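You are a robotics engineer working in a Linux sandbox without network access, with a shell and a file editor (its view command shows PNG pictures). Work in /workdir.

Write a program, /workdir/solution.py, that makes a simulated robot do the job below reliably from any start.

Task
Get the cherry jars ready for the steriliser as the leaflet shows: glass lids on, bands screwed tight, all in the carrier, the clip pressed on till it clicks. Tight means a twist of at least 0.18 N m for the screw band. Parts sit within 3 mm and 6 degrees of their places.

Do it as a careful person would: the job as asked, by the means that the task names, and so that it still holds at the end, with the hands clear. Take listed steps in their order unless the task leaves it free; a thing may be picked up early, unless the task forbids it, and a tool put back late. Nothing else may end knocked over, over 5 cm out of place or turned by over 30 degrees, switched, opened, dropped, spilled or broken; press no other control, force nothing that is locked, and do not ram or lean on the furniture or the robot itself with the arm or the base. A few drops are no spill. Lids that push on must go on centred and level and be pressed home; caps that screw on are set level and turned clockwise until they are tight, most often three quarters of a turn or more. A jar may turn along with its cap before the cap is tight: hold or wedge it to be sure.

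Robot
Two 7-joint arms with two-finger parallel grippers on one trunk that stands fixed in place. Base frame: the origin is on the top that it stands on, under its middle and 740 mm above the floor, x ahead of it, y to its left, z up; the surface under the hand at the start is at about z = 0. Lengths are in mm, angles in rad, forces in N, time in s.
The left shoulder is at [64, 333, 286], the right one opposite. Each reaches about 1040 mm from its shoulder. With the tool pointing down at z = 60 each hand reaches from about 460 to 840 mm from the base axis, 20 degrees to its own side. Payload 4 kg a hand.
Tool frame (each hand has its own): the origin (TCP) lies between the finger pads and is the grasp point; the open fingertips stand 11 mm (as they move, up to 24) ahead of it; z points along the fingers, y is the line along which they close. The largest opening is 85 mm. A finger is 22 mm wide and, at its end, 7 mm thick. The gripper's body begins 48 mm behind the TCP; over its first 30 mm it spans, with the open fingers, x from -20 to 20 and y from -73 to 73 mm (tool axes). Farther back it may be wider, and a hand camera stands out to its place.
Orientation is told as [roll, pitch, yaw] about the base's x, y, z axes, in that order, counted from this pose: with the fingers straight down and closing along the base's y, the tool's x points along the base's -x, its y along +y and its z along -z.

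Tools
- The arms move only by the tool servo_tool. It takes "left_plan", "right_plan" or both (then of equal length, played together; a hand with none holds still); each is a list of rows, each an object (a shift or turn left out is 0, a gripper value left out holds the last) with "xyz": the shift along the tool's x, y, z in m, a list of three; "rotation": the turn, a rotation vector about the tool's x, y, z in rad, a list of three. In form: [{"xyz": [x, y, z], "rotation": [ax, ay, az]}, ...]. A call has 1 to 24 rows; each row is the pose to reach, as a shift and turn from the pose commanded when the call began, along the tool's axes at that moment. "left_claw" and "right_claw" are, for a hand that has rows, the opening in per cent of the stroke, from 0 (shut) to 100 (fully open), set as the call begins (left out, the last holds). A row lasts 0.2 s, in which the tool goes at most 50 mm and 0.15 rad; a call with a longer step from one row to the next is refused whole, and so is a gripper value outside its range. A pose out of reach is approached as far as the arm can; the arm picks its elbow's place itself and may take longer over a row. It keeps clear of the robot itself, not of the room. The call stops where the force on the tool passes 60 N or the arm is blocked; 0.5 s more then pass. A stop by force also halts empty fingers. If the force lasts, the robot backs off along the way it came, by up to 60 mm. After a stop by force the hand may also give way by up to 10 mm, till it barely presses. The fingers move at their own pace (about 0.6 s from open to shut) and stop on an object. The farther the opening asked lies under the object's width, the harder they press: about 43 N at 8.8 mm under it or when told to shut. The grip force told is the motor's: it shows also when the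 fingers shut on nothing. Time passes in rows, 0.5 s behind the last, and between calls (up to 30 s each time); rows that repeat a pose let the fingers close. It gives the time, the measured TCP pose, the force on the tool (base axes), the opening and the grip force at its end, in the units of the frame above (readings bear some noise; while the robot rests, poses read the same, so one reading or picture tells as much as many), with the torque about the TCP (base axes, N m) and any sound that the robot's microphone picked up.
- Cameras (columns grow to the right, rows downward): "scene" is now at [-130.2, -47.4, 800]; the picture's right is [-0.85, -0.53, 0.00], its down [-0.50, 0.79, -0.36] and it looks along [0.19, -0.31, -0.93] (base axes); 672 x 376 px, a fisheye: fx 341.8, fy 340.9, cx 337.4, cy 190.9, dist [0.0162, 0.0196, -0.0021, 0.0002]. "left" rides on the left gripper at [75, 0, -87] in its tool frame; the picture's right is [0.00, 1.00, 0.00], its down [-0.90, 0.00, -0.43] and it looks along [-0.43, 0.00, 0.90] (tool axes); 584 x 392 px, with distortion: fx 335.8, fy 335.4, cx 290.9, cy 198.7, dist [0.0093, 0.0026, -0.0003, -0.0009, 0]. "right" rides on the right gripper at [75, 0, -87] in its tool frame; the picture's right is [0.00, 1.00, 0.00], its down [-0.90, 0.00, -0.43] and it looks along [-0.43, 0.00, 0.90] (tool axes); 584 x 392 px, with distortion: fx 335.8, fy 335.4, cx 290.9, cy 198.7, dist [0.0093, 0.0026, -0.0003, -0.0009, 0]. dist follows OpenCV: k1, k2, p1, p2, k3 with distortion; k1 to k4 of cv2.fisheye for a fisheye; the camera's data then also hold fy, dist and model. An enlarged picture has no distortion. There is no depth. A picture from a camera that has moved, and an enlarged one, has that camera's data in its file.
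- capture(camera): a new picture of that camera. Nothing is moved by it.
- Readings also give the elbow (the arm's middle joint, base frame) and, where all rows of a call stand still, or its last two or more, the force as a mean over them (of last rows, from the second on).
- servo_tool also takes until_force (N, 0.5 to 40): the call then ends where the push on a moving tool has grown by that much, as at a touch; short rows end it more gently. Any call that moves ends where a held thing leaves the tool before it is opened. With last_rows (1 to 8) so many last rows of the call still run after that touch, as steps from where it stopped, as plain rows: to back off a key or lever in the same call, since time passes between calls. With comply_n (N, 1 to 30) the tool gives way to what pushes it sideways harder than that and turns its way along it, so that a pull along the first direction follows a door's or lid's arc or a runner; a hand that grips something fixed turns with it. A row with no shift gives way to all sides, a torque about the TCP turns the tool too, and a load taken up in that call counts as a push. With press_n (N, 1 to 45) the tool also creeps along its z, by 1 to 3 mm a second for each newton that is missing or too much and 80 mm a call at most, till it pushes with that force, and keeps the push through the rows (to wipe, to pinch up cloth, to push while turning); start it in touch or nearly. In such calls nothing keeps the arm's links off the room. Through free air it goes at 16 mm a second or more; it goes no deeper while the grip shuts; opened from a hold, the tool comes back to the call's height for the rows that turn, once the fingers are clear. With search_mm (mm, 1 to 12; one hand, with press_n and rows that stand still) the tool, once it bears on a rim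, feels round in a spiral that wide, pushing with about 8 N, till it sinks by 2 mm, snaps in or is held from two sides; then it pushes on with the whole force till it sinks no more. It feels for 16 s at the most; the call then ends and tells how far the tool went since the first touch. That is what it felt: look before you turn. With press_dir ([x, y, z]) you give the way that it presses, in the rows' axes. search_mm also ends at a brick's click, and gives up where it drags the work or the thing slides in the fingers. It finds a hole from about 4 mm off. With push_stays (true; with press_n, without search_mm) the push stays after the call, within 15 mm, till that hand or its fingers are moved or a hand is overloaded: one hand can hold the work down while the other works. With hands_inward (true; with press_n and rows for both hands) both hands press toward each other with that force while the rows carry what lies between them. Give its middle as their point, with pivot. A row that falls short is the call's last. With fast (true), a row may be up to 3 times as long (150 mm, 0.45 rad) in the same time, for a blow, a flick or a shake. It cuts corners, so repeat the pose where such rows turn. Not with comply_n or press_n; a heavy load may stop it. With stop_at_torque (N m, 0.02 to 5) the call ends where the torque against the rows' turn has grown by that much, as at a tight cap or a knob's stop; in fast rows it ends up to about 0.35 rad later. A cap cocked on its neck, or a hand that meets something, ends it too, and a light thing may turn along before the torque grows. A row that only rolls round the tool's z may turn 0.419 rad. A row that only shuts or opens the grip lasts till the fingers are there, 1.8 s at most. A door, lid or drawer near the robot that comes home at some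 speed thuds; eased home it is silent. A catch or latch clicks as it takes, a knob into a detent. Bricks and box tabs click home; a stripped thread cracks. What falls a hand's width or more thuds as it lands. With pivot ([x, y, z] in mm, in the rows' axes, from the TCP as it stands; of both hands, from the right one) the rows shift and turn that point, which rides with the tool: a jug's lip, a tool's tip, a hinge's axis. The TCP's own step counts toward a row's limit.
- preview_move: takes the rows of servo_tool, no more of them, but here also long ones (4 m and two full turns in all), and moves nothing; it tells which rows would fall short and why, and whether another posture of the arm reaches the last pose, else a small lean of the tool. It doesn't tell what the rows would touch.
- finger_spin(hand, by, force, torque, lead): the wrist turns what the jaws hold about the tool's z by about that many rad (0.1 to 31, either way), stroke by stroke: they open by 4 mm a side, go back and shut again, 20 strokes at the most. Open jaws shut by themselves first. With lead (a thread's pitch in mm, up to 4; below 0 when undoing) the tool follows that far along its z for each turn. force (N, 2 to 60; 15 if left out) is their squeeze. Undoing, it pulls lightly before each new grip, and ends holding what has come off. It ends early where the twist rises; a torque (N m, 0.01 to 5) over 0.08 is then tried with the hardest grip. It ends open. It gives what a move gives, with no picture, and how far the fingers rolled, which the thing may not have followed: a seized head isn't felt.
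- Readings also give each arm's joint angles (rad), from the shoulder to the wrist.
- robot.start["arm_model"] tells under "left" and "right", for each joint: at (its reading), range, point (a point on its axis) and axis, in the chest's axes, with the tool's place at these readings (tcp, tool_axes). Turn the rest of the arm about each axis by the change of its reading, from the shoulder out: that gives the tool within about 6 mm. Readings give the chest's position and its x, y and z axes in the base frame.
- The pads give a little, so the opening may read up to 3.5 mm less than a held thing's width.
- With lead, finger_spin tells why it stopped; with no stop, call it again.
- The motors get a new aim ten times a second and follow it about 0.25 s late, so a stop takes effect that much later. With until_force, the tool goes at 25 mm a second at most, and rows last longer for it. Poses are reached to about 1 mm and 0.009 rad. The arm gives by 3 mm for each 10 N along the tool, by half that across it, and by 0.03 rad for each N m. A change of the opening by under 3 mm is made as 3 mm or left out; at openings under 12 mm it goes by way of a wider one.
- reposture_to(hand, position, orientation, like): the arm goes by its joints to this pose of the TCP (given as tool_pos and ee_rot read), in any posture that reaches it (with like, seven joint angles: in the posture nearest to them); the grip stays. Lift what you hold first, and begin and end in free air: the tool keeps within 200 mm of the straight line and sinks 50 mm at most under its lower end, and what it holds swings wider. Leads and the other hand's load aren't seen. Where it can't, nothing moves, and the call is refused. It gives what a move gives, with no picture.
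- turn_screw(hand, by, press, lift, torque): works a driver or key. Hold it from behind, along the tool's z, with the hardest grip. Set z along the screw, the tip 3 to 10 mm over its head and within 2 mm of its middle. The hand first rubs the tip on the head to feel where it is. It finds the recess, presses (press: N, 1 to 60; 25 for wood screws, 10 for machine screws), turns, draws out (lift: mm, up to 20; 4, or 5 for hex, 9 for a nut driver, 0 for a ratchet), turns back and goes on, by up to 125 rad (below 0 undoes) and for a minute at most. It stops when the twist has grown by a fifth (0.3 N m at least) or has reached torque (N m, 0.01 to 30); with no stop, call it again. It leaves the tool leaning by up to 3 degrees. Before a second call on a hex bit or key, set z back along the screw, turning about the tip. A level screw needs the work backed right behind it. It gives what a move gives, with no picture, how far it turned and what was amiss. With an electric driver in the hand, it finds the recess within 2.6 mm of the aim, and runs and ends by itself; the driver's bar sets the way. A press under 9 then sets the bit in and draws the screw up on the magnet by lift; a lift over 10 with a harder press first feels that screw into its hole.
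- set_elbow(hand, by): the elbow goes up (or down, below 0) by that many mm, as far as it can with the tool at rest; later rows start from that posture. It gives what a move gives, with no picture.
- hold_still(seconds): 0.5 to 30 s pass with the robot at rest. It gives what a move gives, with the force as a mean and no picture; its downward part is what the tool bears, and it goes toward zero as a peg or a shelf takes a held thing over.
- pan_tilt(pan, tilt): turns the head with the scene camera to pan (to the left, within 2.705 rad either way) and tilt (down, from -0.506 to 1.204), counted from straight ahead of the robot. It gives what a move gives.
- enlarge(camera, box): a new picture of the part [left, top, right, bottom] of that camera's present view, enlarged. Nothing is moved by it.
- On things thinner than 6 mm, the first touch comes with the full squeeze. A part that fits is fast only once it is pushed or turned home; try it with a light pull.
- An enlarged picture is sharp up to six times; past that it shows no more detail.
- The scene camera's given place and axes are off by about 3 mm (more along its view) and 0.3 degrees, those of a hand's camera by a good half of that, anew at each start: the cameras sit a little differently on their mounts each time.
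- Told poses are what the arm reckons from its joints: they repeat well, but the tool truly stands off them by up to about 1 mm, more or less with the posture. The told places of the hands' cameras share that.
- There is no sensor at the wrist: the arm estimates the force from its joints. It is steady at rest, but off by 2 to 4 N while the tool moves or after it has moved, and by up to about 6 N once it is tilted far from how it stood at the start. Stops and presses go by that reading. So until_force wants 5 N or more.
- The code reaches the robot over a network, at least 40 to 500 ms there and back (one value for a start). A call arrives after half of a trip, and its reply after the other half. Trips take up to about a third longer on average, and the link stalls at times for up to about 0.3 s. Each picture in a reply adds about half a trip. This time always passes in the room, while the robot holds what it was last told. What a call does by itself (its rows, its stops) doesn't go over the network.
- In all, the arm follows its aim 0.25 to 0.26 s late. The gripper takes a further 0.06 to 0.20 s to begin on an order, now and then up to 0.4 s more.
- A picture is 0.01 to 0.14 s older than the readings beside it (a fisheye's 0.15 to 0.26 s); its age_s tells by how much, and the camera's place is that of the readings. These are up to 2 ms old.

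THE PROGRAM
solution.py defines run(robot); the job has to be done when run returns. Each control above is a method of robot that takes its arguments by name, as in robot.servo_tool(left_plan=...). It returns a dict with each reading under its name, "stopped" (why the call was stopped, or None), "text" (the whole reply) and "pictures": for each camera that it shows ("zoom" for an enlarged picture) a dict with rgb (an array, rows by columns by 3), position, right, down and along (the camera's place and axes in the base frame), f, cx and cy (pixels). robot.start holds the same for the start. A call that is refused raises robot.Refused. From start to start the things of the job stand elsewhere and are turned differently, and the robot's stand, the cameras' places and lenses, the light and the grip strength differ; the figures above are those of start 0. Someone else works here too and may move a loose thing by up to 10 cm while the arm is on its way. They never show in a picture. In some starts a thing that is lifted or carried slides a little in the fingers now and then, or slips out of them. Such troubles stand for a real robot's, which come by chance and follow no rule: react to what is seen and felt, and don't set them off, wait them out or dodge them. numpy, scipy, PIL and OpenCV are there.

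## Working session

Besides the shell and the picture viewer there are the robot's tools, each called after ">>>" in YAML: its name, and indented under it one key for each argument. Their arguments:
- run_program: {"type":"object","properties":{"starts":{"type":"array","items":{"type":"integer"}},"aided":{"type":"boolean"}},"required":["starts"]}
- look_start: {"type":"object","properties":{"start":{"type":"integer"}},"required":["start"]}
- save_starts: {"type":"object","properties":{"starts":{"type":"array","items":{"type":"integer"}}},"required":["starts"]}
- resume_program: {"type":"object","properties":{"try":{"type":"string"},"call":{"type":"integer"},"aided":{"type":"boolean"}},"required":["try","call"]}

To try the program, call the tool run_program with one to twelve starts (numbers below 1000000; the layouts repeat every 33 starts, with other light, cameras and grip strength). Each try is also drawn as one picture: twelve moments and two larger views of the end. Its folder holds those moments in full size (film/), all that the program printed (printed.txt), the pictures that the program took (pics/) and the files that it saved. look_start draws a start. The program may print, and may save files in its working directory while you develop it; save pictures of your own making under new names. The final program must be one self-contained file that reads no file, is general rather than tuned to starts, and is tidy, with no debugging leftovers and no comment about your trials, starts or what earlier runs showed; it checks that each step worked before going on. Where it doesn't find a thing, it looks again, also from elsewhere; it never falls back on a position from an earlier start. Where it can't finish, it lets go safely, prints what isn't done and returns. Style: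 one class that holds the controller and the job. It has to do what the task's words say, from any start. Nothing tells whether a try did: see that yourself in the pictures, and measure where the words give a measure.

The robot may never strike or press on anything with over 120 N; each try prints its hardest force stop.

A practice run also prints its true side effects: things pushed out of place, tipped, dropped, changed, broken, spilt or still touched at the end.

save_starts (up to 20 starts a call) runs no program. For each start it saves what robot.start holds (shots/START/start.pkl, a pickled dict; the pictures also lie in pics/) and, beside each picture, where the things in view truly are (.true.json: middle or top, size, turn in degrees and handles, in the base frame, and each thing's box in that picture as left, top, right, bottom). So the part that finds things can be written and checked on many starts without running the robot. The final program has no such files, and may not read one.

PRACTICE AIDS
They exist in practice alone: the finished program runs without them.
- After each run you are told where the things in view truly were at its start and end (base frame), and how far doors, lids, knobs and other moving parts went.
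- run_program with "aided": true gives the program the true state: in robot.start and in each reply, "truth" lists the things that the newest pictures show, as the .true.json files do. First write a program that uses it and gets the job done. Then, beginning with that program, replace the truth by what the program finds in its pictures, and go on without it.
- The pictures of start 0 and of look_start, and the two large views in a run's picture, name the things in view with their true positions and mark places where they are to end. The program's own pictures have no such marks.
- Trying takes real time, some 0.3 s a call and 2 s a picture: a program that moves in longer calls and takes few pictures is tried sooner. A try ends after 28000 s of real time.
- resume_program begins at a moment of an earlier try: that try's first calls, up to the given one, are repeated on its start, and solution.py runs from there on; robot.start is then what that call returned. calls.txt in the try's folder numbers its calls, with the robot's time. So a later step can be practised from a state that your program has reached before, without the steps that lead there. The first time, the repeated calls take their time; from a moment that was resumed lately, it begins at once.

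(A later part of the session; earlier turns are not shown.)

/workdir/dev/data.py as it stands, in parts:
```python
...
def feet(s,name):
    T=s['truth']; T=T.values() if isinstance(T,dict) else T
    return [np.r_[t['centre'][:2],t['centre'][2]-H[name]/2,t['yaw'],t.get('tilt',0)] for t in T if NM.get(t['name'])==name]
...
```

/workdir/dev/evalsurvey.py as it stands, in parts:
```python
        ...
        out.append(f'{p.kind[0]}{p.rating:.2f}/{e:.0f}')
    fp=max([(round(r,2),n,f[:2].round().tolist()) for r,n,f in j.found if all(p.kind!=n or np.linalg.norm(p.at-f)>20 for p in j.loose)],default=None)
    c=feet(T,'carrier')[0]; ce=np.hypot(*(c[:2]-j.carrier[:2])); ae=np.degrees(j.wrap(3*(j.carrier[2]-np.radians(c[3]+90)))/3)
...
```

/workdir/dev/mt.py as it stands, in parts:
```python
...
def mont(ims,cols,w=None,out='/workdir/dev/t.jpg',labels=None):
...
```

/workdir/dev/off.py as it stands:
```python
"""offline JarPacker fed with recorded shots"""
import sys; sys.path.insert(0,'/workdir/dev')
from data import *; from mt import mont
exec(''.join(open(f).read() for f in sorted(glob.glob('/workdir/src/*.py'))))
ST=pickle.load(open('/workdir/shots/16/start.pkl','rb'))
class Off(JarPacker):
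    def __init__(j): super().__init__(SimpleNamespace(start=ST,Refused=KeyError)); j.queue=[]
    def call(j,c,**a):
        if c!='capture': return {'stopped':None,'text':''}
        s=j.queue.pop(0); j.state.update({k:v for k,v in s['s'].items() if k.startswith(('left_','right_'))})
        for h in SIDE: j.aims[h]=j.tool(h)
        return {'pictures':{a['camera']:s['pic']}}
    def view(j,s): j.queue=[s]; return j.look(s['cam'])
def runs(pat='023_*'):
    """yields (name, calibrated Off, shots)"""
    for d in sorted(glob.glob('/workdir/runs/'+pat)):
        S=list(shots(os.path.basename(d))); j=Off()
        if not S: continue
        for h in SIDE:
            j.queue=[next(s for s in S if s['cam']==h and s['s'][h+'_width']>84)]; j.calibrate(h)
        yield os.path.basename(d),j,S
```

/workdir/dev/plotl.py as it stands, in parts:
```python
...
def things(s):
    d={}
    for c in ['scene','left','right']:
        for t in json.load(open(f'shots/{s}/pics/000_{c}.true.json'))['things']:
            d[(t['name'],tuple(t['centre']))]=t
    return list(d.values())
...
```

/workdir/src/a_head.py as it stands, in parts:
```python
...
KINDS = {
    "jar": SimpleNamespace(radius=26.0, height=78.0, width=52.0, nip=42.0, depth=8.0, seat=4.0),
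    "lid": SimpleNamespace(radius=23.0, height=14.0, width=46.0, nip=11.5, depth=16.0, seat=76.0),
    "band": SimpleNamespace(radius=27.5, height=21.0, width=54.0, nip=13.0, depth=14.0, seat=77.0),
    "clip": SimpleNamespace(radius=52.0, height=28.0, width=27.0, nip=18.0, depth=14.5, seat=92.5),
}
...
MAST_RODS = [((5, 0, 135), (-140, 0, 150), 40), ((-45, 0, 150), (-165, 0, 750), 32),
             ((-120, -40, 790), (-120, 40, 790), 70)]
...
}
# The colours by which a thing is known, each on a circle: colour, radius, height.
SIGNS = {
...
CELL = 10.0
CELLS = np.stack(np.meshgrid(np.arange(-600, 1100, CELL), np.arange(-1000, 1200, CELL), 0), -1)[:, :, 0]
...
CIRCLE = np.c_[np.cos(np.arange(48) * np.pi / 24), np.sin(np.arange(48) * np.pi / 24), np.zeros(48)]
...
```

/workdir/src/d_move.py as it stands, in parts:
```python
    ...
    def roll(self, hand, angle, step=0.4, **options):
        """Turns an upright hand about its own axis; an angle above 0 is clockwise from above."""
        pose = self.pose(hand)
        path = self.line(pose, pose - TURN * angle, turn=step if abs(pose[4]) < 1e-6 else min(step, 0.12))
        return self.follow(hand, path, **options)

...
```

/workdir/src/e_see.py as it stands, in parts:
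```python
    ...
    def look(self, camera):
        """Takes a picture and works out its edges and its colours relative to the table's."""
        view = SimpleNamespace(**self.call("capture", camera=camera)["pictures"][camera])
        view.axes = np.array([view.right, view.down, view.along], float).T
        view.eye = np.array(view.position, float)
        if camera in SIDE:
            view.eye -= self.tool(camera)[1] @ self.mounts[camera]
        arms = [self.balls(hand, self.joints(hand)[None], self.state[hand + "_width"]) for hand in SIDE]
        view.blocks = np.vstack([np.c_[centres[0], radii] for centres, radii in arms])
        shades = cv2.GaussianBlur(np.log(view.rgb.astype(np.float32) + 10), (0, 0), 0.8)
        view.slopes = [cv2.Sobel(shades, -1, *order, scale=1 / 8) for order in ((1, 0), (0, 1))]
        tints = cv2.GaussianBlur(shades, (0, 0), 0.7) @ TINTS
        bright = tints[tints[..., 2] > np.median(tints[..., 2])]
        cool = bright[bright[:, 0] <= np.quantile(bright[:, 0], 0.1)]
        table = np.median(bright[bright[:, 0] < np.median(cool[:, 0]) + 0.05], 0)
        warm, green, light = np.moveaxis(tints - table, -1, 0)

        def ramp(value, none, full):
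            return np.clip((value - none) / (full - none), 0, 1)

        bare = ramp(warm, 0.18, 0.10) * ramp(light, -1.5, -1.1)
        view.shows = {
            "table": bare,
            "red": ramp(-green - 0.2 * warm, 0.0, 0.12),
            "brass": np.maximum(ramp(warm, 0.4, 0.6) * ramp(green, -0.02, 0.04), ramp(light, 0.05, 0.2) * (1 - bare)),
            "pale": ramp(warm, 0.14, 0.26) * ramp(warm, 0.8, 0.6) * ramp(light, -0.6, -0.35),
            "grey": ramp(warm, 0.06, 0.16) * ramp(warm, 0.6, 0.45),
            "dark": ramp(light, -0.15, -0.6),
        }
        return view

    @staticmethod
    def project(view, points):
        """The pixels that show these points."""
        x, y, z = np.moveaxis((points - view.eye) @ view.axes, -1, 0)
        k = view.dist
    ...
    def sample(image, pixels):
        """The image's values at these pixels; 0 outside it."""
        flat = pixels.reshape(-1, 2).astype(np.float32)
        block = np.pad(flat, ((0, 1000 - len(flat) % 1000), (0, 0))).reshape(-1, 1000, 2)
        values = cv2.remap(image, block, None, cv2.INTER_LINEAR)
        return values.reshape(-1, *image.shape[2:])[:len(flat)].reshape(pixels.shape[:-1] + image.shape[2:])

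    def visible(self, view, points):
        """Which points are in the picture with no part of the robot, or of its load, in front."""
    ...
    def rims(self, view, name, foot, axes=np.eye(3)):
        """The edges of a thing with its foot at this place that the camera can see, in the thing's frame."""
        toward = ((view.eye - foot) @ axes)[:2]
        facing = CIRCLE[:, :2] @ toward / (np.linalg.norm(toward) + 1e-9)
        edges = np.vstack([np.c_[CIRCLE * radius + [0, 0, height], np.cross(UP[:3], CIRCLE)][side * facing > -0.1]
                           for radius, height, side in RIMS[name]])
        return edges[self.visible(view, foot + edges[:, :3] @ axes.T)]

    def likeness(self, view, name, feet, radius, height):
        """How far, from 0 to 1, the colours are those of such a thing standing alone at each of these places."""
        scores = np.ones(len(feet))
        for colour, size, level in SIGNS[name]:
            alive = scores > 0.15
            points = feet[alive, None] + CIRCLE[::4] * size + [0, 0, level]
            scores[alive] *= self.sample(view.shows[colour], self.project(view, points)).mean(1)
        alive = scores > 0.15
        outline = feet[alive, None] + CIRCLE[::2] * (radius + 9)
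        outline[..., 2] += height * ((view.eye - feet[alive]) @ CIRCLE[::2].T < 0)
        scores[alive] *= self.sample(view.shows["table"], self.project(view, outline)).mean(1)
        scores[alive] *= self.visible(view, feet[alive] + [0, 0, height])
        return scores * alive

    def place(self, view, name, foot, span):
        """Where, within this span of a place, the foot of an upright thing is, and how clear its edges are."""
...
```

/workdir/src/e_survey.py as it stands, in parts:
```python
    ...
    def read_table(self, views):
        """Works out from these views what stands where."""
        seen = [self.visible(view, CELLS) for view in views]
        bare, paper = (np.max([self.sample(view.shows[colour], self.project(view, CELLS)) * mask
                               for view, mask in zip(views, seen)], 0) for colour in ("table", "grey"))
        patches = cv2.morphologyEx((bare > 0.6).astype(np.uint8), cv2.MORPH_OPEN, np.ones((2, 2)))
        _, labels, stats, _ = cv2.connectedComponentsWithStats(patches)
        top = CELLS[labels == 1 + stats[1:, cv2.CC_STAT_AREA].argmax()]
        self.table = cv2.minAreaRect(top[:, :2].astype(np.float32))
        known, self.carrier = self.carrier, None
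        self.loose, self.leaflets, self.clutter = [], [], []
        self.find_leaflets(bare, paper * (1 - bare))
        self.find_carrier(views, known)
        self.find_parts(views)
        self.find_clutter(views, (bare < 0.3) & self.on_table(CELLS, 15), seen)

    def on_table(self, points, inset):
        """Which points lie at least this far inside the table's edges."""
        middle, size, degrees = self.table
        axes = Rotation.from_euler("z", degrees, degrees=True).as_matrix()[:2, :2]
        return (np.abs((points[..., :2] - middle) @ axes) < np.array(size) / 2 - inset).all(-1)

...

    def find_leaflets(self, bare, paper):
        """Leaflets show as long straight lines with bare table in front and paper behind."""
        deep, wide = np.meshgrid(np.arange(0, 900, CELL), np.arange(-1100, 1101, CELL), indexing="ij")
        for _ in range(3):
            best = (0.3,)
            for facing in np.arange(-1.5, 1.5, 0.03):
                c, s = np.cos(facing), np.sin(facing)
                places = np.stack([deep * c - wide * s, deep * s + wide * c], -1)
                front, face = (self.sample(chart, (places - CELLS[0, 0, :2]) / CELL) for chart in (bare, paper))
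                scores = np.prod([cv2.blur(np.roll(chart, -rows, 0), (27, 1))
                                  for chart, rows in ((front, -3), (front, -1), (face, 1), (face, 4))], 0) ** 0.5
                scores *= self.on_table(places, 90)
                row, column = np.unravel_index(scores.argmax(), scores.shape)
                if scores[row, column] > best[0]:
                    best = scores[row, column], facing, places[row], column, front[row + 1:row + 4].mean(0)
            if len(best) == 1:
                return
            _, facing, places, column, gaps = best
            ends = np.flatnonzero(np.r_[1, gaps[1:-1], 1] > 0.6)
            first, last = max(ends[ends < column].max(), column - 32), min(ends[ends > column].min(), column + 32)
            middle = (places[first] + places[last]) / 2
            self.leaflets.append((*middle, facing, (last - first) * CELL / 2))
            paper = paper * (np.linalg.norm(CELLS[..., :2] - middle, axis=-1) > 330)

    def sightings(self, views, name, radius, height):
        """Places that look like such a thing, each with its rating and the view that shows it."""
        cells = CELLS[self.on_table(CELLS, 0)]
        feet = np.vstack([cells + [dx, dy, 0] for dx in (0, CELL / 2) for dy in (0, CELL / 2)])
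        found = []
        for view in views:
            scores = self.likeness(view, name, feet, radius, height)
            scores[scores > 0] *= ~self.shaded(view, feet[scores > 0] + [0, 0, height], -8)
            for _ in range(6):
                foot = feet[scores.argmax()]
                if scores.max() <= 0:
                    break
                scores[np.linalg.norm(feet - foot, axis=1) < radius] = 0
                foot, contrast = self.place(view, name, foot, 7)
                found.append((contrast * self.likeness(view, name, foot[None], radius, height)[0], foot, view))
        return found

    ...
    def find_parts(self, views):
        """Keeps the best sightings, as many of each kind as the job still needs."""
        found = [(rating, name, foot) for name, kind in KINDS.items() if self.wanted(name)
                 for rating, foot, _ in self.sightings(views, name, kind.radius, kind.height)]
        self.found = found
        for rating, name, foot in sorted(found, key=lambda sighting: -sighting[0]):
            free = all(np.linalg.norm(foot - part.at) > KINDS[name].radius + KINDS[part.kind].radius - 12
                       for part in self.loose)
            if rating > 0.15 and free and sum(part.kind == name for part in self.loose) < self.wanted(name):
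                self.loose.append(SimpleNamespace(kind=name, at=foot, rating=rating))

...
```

View /workdir/dev/t.jpg

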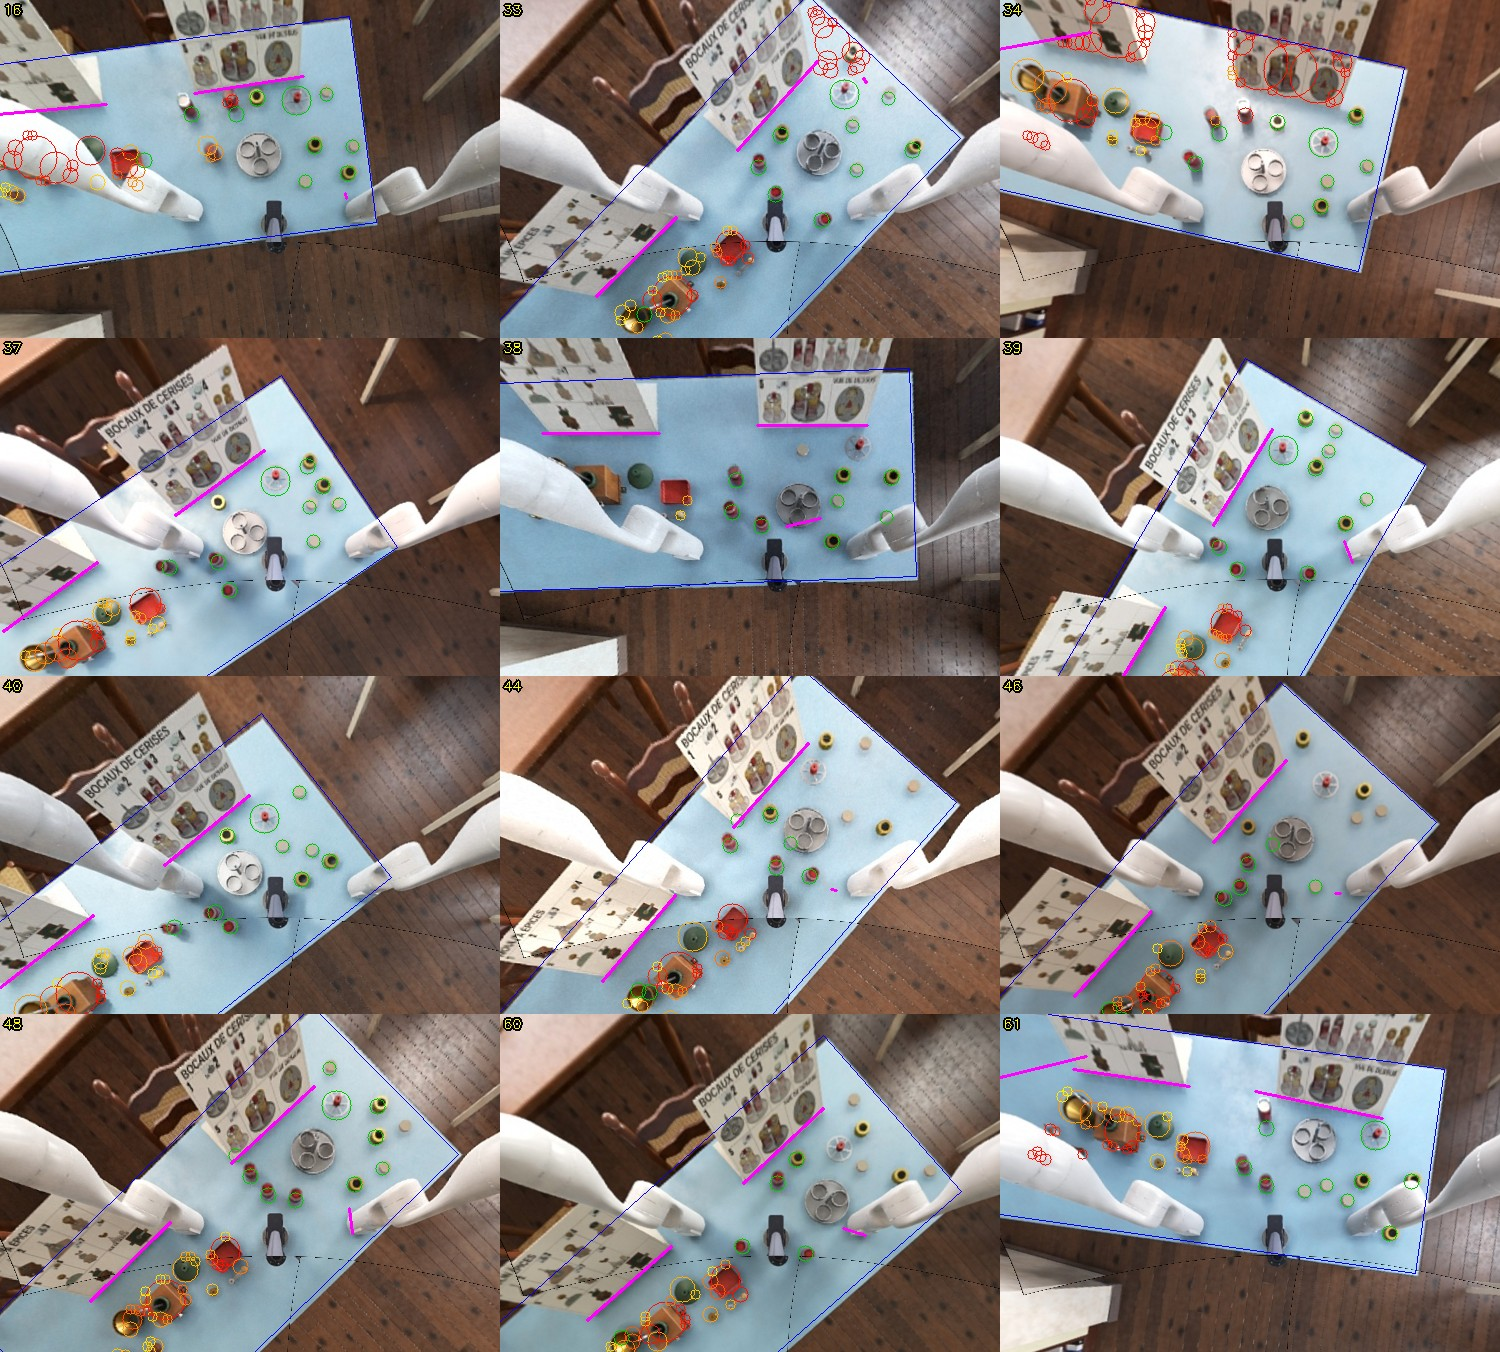

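```bash
cd /workdir && cat > /tmp/v.py <<'E'
import sys; sys.path.insert(0,'/workdir/dev')
from off import *
ims=[]
for r in('34','61','16'):
    for name,j,S in runs('023_start'+r):
        s=[s for s in S if 'survey' in s['who']][3]; v=j.view(s); b=(slice(40,330),slice(120,560))
        ims+=[v.rgb[b],np.dstack([v.shows['red'],v.shows['grey'],v.shows['table']])[b]*255]
mont(ims,2,w=800)
E
python /tmp/v.py
```

```text
(no output)
```

View /workdir/dev/t.jpg

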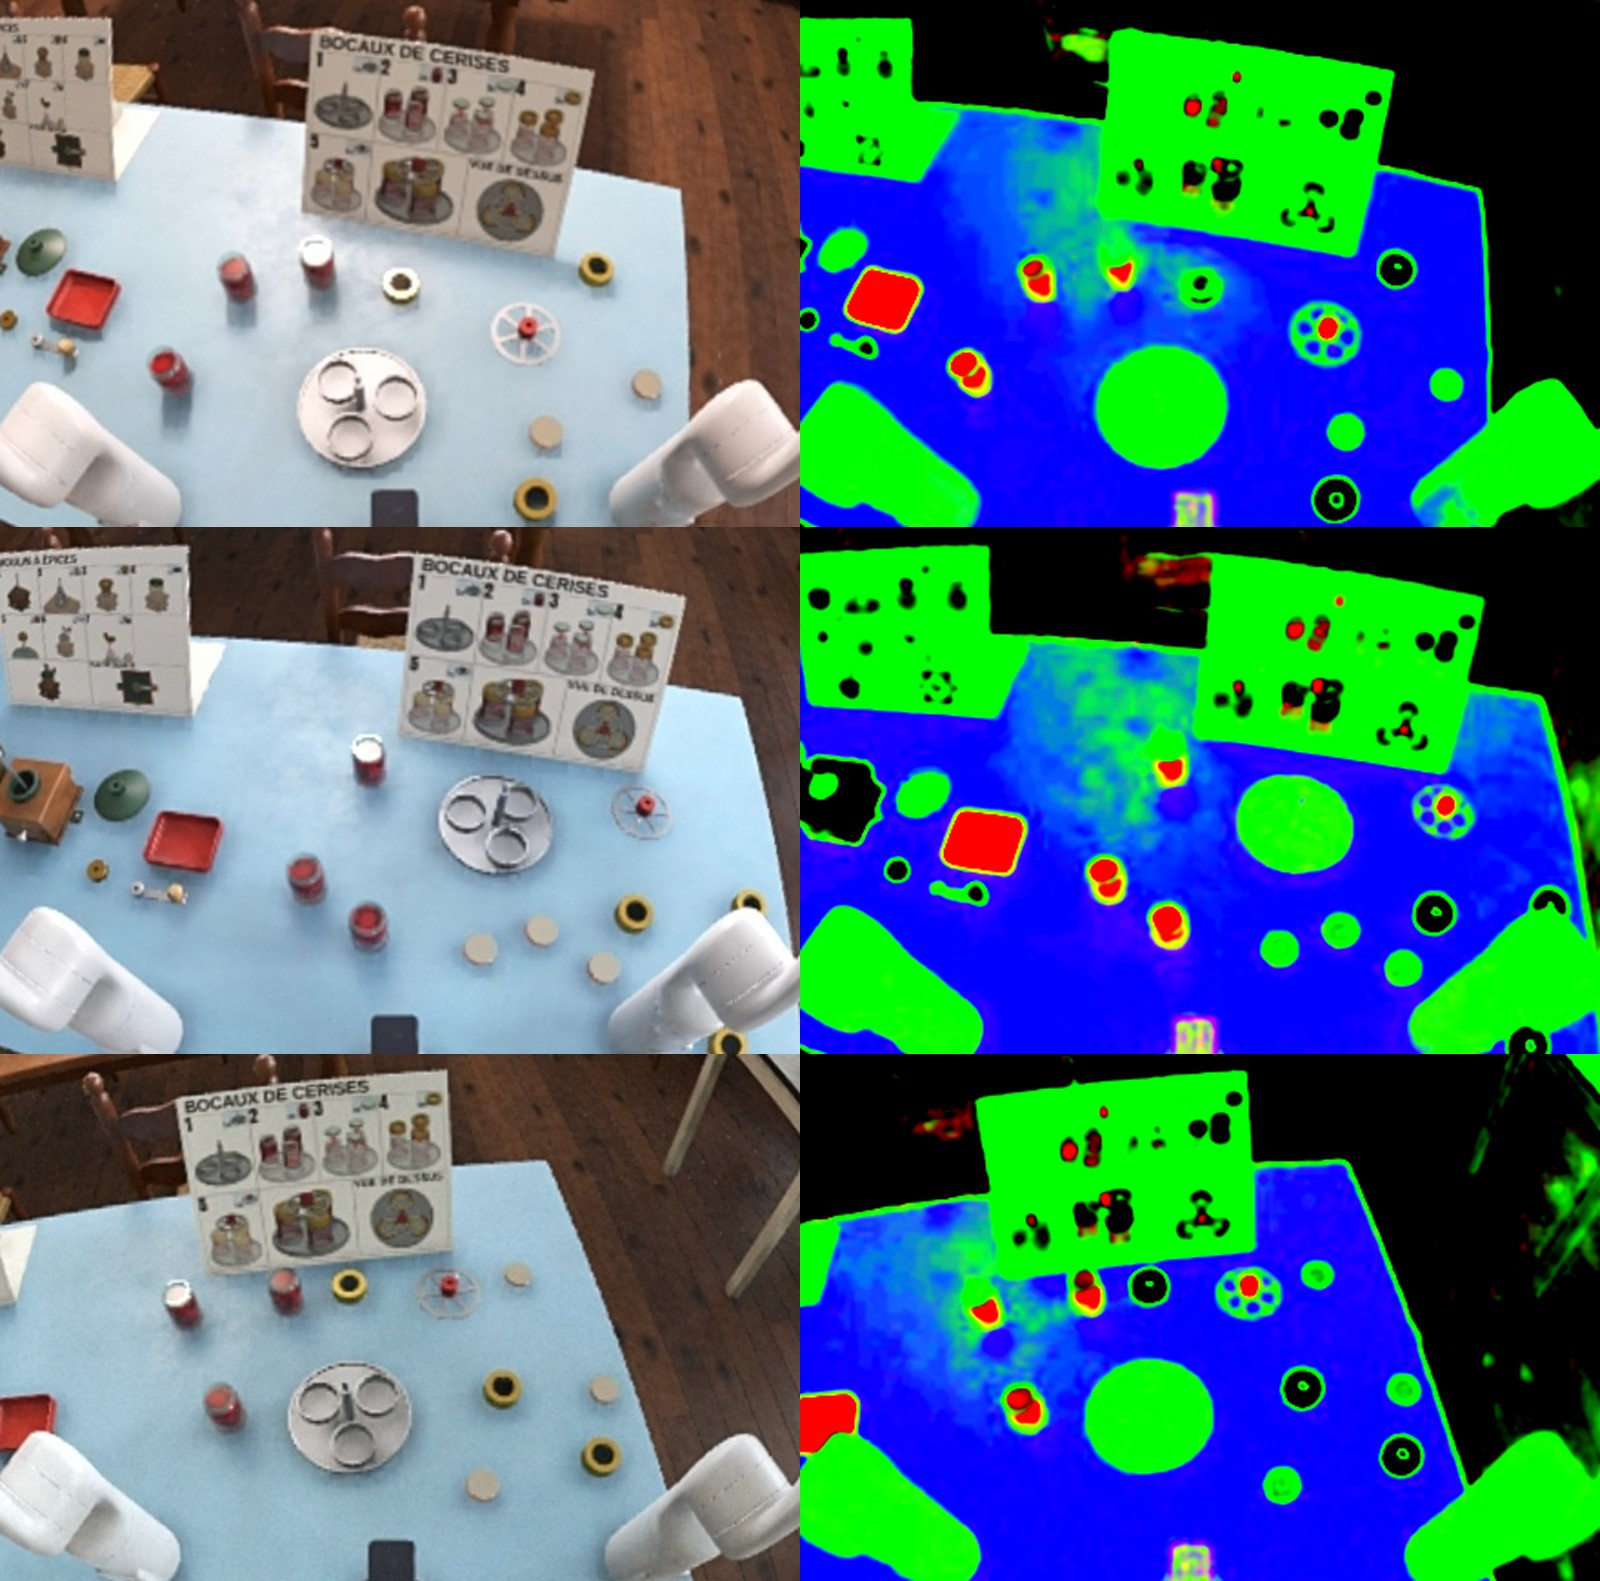

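```bash
cd /workdir && python - <<'E'
s=open('/workdir/src/e_see.py').read()
a=s.index('        bright = tints['); b=s.index('        return view\n')
s=s[:a]+'''        bright = tints[tints[..., 2] > np.median(tints[..., 2])]
        table = np.median(bright[bright[:, 0] < np.quantile(bright[:, 0], 0.05) + 0.05], 0)
        local = np.broadcast_to(table, tints.shape)
        for _ in range(4):
            warm, green, light = np.moveaxis(tints - local, -1, 0)
            same = np.float32((warm < 0.06) & (abs(green) < 0.05) & (light > -0.3))[..., None]
            sums = cv2.blur(cv2.blur(np.dstack([same * (tints - table), same]), (31, 31)), (31, 31))
            local = table + sums[..., :3] / (sums[..., 3:] + 0.02)
        warm, green, light = np.moveaxis(tints - local, -1, 0)
        tone = tints[..., 0] - table[0]

        def ramp(value, none, full):
            return np.clip((value - none) / (full - none), 0, 1)

        bare = ramp(warm, 0.15, 0.08) * ramp(light, -1.5, -1.1)
        red, glare = ramp(-green - 0.2 * warm, 0.0, 0.12), ramp(light, -0.1, 0.1) * (1 - bare)
        view.shows = {
            "table": bare, "red": red, "fruit": np.maximum(red, glare), "dark": ramp(light, -0.15, -0.6),
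            "brass": np.maximum(ramp(tone, 0.4, 0.6) * ramp(green, -0.02, 0.04), glare),
            "pale": ramp(tone, 0.14, 0.26) * ramp(tone, 0.8, 0.6) * ramp(light, -0.7, -0.4) * (1 - bare),
            "grey": ramp(warm, 0.05, 0.12) * ramp(tone, 0.6, 0.45),
        }
'''+s[b:]
s=s.replace('''        view.blocks = np.vstack([np.c_[centres[0], radii] for centres, radii in arms])
''','''        bases = [(*arm.shoulder[:2], height, 56) for arm in self.arms.values() for height in range(20, 320, 40)]
        view.blocks = np.vstack([bases] + [np.c_[centres[0], radii] for centres, radii in arms])
''')
a=s.index('        scores = np.ones(len(feet))'); b=s.index('        scores[alive] *= self.visible')
s=s[:a]+'''        scores = np.ones(len(feet))
        toward = (view.eye - feet) * [1, 1, 0]
        toward /= np.linalg.norm(toward, axis=1, keepdims=True) + 1e-9
        for colour, size, level, ahead in SIGNS[name]:
            alive = scores > 0.15
            points = (feet + ahead * toward)[alive, None] + CIRCLE[::4] * size + [0, 0, level]
            scores[alive] *= self.sample(view.shows[colour], self.project(view, points)).mean(1)
        alive = scores > 0.15
        outline = feet[alive, None] + CIRCLE[::2] * (radius + 9)
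        outline[..., 2] += height * (toward[alive] @ CIRCLE[::2].T < 0)
        bare, red = (self.sample(view.shows[colour], self.project(view, outline)).mean(1) for colour in ("table", "red"))
        scores[alive] *= bare * (1 - red) ** 3
'''+s[b:]
open('/workdir/src/e_see.py','w').write(s)
s=open('/workdir/src/a_head.py').read()
a=s.index('# The colours by which'); b=s.index('}',a)
s=s[:a]+'''# The colours by which a thing is known, each on a circle: colour, radius, height, shift toward the camera.
SIGNS = {
    "jar": [("red", 8, 35, 12), ("fruit", 12, 68, 0)],
    "lid": [("pale", 8, 14, 0), ("pale", 17, 14, 0)],
    "band": [("brass", 21.5, 21, 0), ("dark", 11, 21, 0)],
    "clip": [("red", 9, 28, 0), ("grey", 47.5, 3, 0)],
    "carrier": [("grey", 78, 12, 0), ("grey", 66, 12, 0)],
'''+s[b:]
open('/workdir/src/a_head.py','w').write(s)
s=open('/workdir/src/e_survey.py').read()
s=s.replace('''        bare, paper = (np.max([self.sample(view.shows[colour], self.project(view, CELLS)) * mask
                               for view, mask in zip(views, seen)], 0) for colour in ("table", "grey"))
''','''        tables, greys = (np.array([self.sample(view.shows[colour], self.project(view, CELLS)) * mask
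                                   for view, mask in zip(views, seen)]) for colour in ("table", "grey"))
        bare, from_head = tables.max(0), [view.model == "fisheye" for view in views]
''').replace("self.find_leaflets(bare, paper * (1 - bare))","self.find_leaflets(bare, tables[from_head].max(0), greys[from_head].max(0))")
a=s.index('    def find_leaflets'); b=s.index('    def sightings')
s=s[:a]+'''    def find_leaflets(self, bare, table, paper):
        """From the head, leaflets show as long straight lines with bare table in front and paper behind."""
        deep, wide = np.meshgrid(np.arange(0, 900, CELL), np.arange(-1100, 1101, CELL), indexing="ij")
        lines = []
        for facing in np.arange(-1.5, 1.5, 0.025):
            c, s = np.cos(facing), np.sin(facing)
            places = np.stack([deep * c - wide * s, deep * s + wide * c], -1)
            gaps, front, face = (self.sample(chart, (places - CELLS[0, 0, :2]) / CELL) for chart in (bare, table, paper))
            scores = self.on_table(places, 90) * np.prod([
                cv2.blur(np.roll(chart, -rows, 0), (31, 1))
                for chart, rows in ((front, -1), (face * (1 - front), 1), (face * (1 - front), 12))], 0)
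            for row, column in np.argwhere((scores > 0.15) & (scores == cv2.dilate(scores, np.ones((21, 41))))):
                ends = np.flatnonzero(np.r_[1, gaps[row:row + 4, 1:-1].mean(0), 1] > 0.7)
                first = ends[ends < column].max(initial=max(column - 32, 0))
                last = ends[ends > column].min(initial=min(column + 32, len(wide.T) - 1))
                if last - first > 32:
                    lines.append((scores[row, column], *places[row, [first, last]].mean(0), facing, (last - first) * CELL / 2))
        for _, *leaflet in sorted(lines, reverse=True):
            if all(np.hypot(leaflet[0] - x, leaflet[1] - y) > 500 for x, y, _, _ in self.leaflets):
                self.leaflets.append(leaflet)

'''+s[b:]
open('/workdir/src/e_survey.py','w').write(s)
E
time python dev/evalsurvey.py '023_*' | sed 's/np.float64//g'
```

```text
16 10 min j0.33/2 maxerr j0.38/7 next ((0.29), 'band', [301.0, -155.0]) car 3 -0 [(6, -1, 0, 220), (7, 793, 2, 220)] cl 28 4s
33 10 min j0.23/230 maxerr j0.23/230 next ((0.28), 'jar', [226.0, 81.0]) car 10 0 [(2, 798, 1, 230), (11, -19, 0, 230)] cl 54 5s
34 10 min j0.22/30 maxerr j0.22/30 next ((0.24), 'lid', [498.0, 604.0]) car 1 2 [(4, 810, 0, 225), (7, 12, -1, 220)] cl 22 4s
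37 10 min l0.37/10 maxerr l0.41/13 next ((0.36), 'lid', [241.0, -144.0]) car 8 0 [(12, 811, -1, 235), (7, 1, -1, 215)] cl 34 4s
38 10 min l0.43/4 maxerr l0.47/205 next ((0.21), 'lid', [550.0, 41.0]) car 4 -1 [(-7, 846, -1, 235), (7, 1, -1, 220)] cl 34 4s
39 10 min c0.36/1 maxerr l0.49/9 next ((0.22), 'lid', [172.0, -28.0]) car 1 1 [(13, 829, -1, 230), (6, -11, 1, 225)] cl 18 3s
40 10 min l0.37/13 maxerr l0.37/13 next ((0.31), 'jar', [-212.0, 553.0]) car 2 -1 [(44, 796, -1, 225), (5, -2, 0, 225)] cl 34 4s
44 10 min l0.44/4 maxerr j0.53/13 next ((0.36), 'jar', [218.0, 200.0]) car 4 -0 [(2, 802, 0, 225), (6, -19, 1, 225)] cl 36 4s
46 10 min l0.41/11 maxerr j0.48/17 next ((0.29), 'band', [606.0, -100.0]) car 9 1 [(8, 815, 0, 230), (13, -10, 0, 225)] cl 33 4s
48 10 min l0.48/5 maxerr j0.61/8 next ((0.23), 'band', [-301.0, 554.0]) car 4 1 [(-5, 778, 1, 225), (8, -8, -1, 225)] cl 31 4s
60 10 min l0.45/5 maxerr l0.47/267 next ((0.2), 'band', [-392.0, 613.0]) car 2 1 [(-11, 818, 0, 230), (2, 0, 1, 215)] cl 29 4s
61 10 min l0.40/3 maxerr c0.55/4 next ((0.25), 'lid', [455.0, 427.0]) car 2 -0 [(-23, 793, 2, 230), (2, 0, 1, 220), (-277, 1374, 31, 170)] cl 33 4s
real	0m56.969s
user	1m2.122s
sys	0m3.661s
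```

```bash
cd /workdir && sed -i 's/found = \[(rating, name, foot) for name, kind/found = [(rating, name, foot, view) for name, kind/; s/for rating, foot, _ in self.sightings(views, name, kind.radius/for rating, foot, view in self.sightings(views, name, kind.radius/; s/for rating, name, foot in sorted(found/for rating, name, foot, _ in sorted(found/' src/e_survey.py && sed -i 's/for r,n,f in j.found/for r,n,f,_ in j.found/' dev/evalsurvey.py && cat > dev/evalcand.py <<'E'
import sys,time; sys.path.insert(0,'/workdir/dev')
from off import *
TP=[];FP=[]
def crop(j,v,n,f):
    K=KINDS[n]; c=f+[0,0,K.height/2]; uv=j.project(v,c); s=v.f*70/np.linalg.norm(c-v.eye); k=90/s
    im=cv2.warpAffine(v.rgb,np.array([[k,0,90-k*uv[0]],[0,k,90-k*uv[1]]]),(180,180),flags=cv2.INTER_CUBIC)
    for q in j.project(v,f+j.rims(v,n,f)[::3,:3]): cv2.circle(im,tuple(np.round((q-uv)*k+90).astype(int)),1,(0,255,0),-1)
    return im
for name,j,S in runs(sys.argv[1]):
    st=int(name.split('start')[1]); T={'truth':things(st%33)+[dict(name='glass lid',centre=c,yaw=0) for k,c in((5,[182,-445,7]),(27,[270,-609,7])) if k==st%33]}
    S=[s for s in S if 'survey' in s['who'] and 'calib' not in s['who']][:5]; V=[j.view(s) for s in S]; j.read_table(V)
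    for n in KINDS:
        C=[(r,f,v) for r,m,f,v in j.found if m==n]; F=feet(T,n)
        for t in F:
            c=[x for x in C if np.hypot(*(x[1]-t[:3])[:2])<40]
            if c: r,f,v=max(c,key=lambda x:x[0]); e=np.hypot(*(f-t[:3])[:2]); TP.append((r-(e>11),f'{st}{n[0]} {r:.2f} e{e:.0f} l{j.likeness(v,n,f[None],KINDS[n].radius,KINDS[n].height)[0]:.2f}',crop(j,v,n,f)))
            else: TP.append((-2,f'{st}{n} MISS',crop(j,V[3],n,t[:3]*[1,1,0])))
        for r,f,v in C:
            if all(np.hypot(*(f-t[:3])[:2])>40 for t in F): FP.append((-r,f'{st}{n[0]} {r:.2f} l{j.likeness(v,n,f[None],KINDS[n].radius,KINDS[n].height)[0]:.2f}',crop(j,v,n,f)))
L=sorted(TP,key=lambda x:x[0])[:24]+sorted(FP,key=lambda x:x[0])[:16]
mont([x[2] for x in L],8,labels=[x[1] for x in L])
E
time python dev/evalcand.py '023_*'
```

```text
real	1m0.573s
user	1m4.955s
sys	0m4.461s
```

View /workdir/dev/t.jpg

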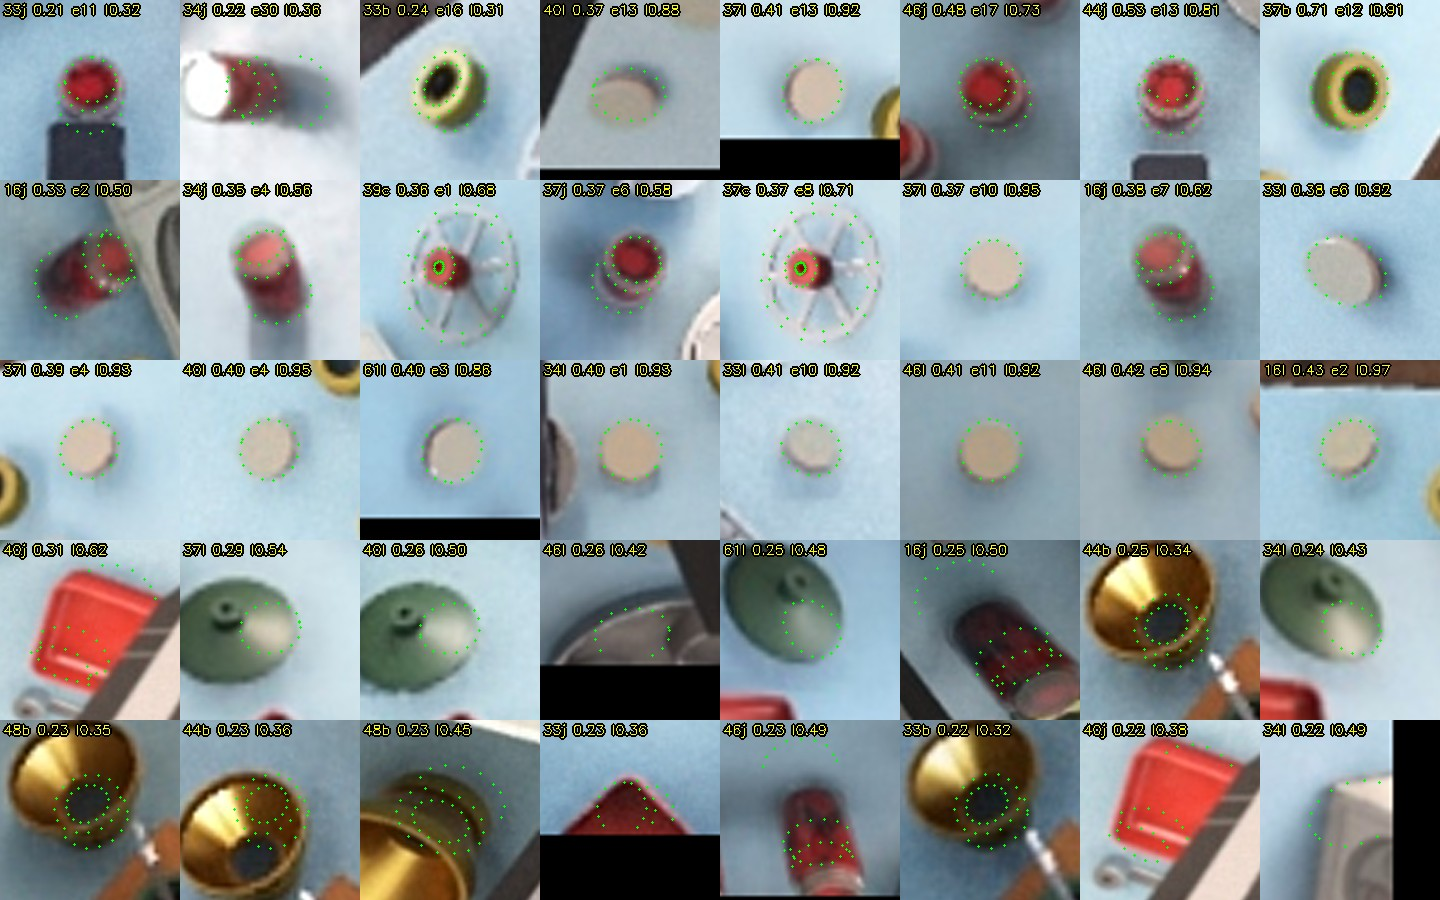

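```bash
cd /workdir && python - <<'E'
s=open('/workdir/src/e_see.py').read()
s=s.replace('''        red, glare = ramp(-green - 0.2 * warm, 0.0, 0.12), ramp(light, -0.1, 0.1) * (1 - bare)
''','''        red = ramp(-green - 0.2 * warm, 0.0, 0.12)
        glare = np.maximum(ramp(light, -0.1, 0.1) * (1 - bare), ramp(shades.min(-1), 5.45, 5.53))
''').replace('ramp(tone, 0.4, 0.6) * ramp(green, -0.02, 0.04)','ramp(tone, 0.25, 0.45) * ramp(green, -0.06, 0.0)')
s=s.replace('''        bases = [(*arm.shoulder[:2], height, 56) for arm in self.arms.values() for height in range(20, 320, 40)]
        view.blocks = np.vstack([bases] +''','''        bases = [(*arm.shoulder[:2], height, 56) for arm in self.arms.values() for height in range(20, 320, 40)]
        mast = [np.c_[np.linspace(start, end, 12), np.full(12, radius - 8)] for start, end, radius in MAST_RODS[:2]]
        view.blocks = np.vstack([bases, *mast] +''')
a=s.index('        bare, red = (self.sample(view.shows[colour], self.project(view, outline))'); b=s.index('        scores[alive] *= self.visible')
s=s[:a]+'''        seen = self.visible(view, outline)
        bare, red = ((self.sample(view.shows[colour], self.project(view, outline)) * seen).sum(1)
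                     / np.maximum(seen.sum(1), 17) for colour in ("table", "red"))
        scores[alive] *= bare ** 2 * (1 - red) ** 2
'''+s[b:]
open('/workdir/src/e_see.py','w').write(s)
s=open('/workdir/src/e_survey.py').read()
s=s.replace("last - first > 32","last - first > 37")
open('/workdir/src/e_survey.py','w').write(s)
E
time python dev/evalcand.py '023_*'
```

```text
real	1m27.982s
user	1m32.722s
sys	0m4.257s
```

View /workdir/dev/t.jpg

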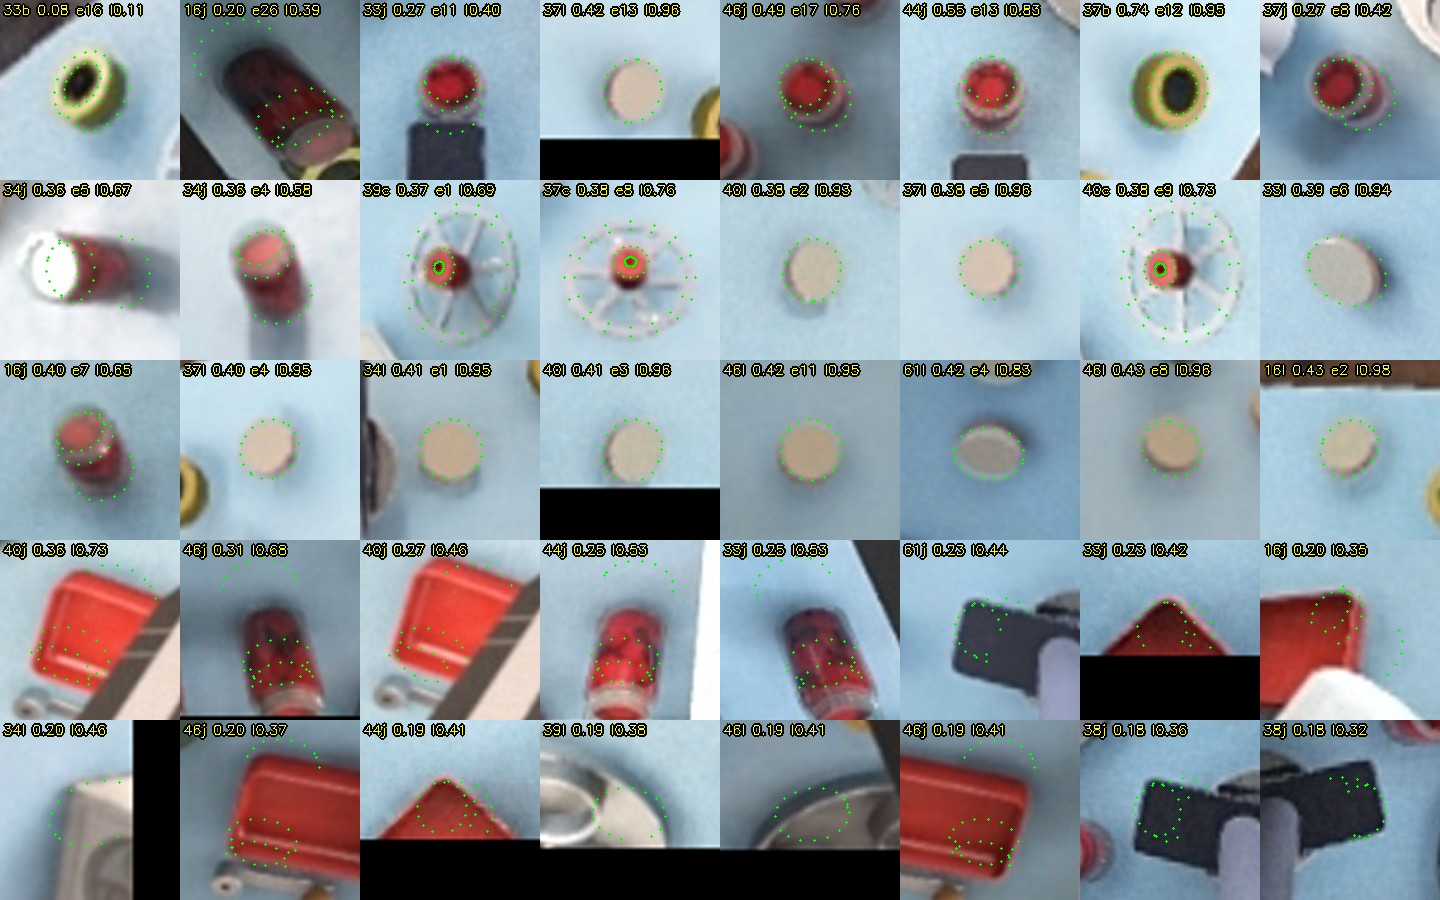

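```bash
cd /workdir && python - <<'E'
s=open('/workdir/src/e_see.py').read()
a=s.index('        local = np.broadcast_to'); b=s.index('        tone = ')
s=s[:a]+'''        small = tints[::3, ::3] - table
        local = np.zeros_like(small)
        for _ in range(12):
            warm, green, light = np.moveaxis(small - local, -1, 0)
            same = np.float32((warm < 0.06) & (abs(green) < 0.05) & (light > -0.3))[..., None]
            sums = cv2.GaussianBlur(np.dstack([same * small, same]), (0, 0), 4)
            local = sums[..., :3] / (sums[..., 3:] + 0.002)
        warm, green, light = np.moveaxis(tints - table - cv2.resize(local, tints.shape[1::-1]), -1, 0)
'''+s[b:]
s=s.replace("red = ramp(-green - 0.2 * warm, 0.0, 0.12)","red = ramp(-green - 0.2 * warm, 0.0, 0.12) * ramp(tone, 0.25, 0.4)")
s=s.replace('''        scores = np.ones(len(feet))
        toward = (view.eye - feet) * [1, 1, 0]
''','''        toward = (view.eye - feet) * [1, 1, 0]
        scores = 1.0 * (np.linalg.norm(toward, axis=1) < 1.35 * view.eye[2])
''')
open('/workdir/src/e_see.py','w').write(s)
E
cat > /tmp/v.py <<'E'
import sys; sys.path.insert(0,'/workdir/dev')
from off import *
ims=[]
for r,i in(('33',2),('34',3),('61',3),('34',0),('16',0),('44',4)):
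    for name,j,S in runs('023_start'+r):
        s=[s for s in S if 'survey' in s['who']][i]; v=j.view(s)
        ims+=[v.rgb,np.dstack([v.shows['red'],v.shows['grey'],v.shows['table']])*255]
mont(ims,4,w=450)
E
python /tmp/v.py
```

```text
(no output)
```

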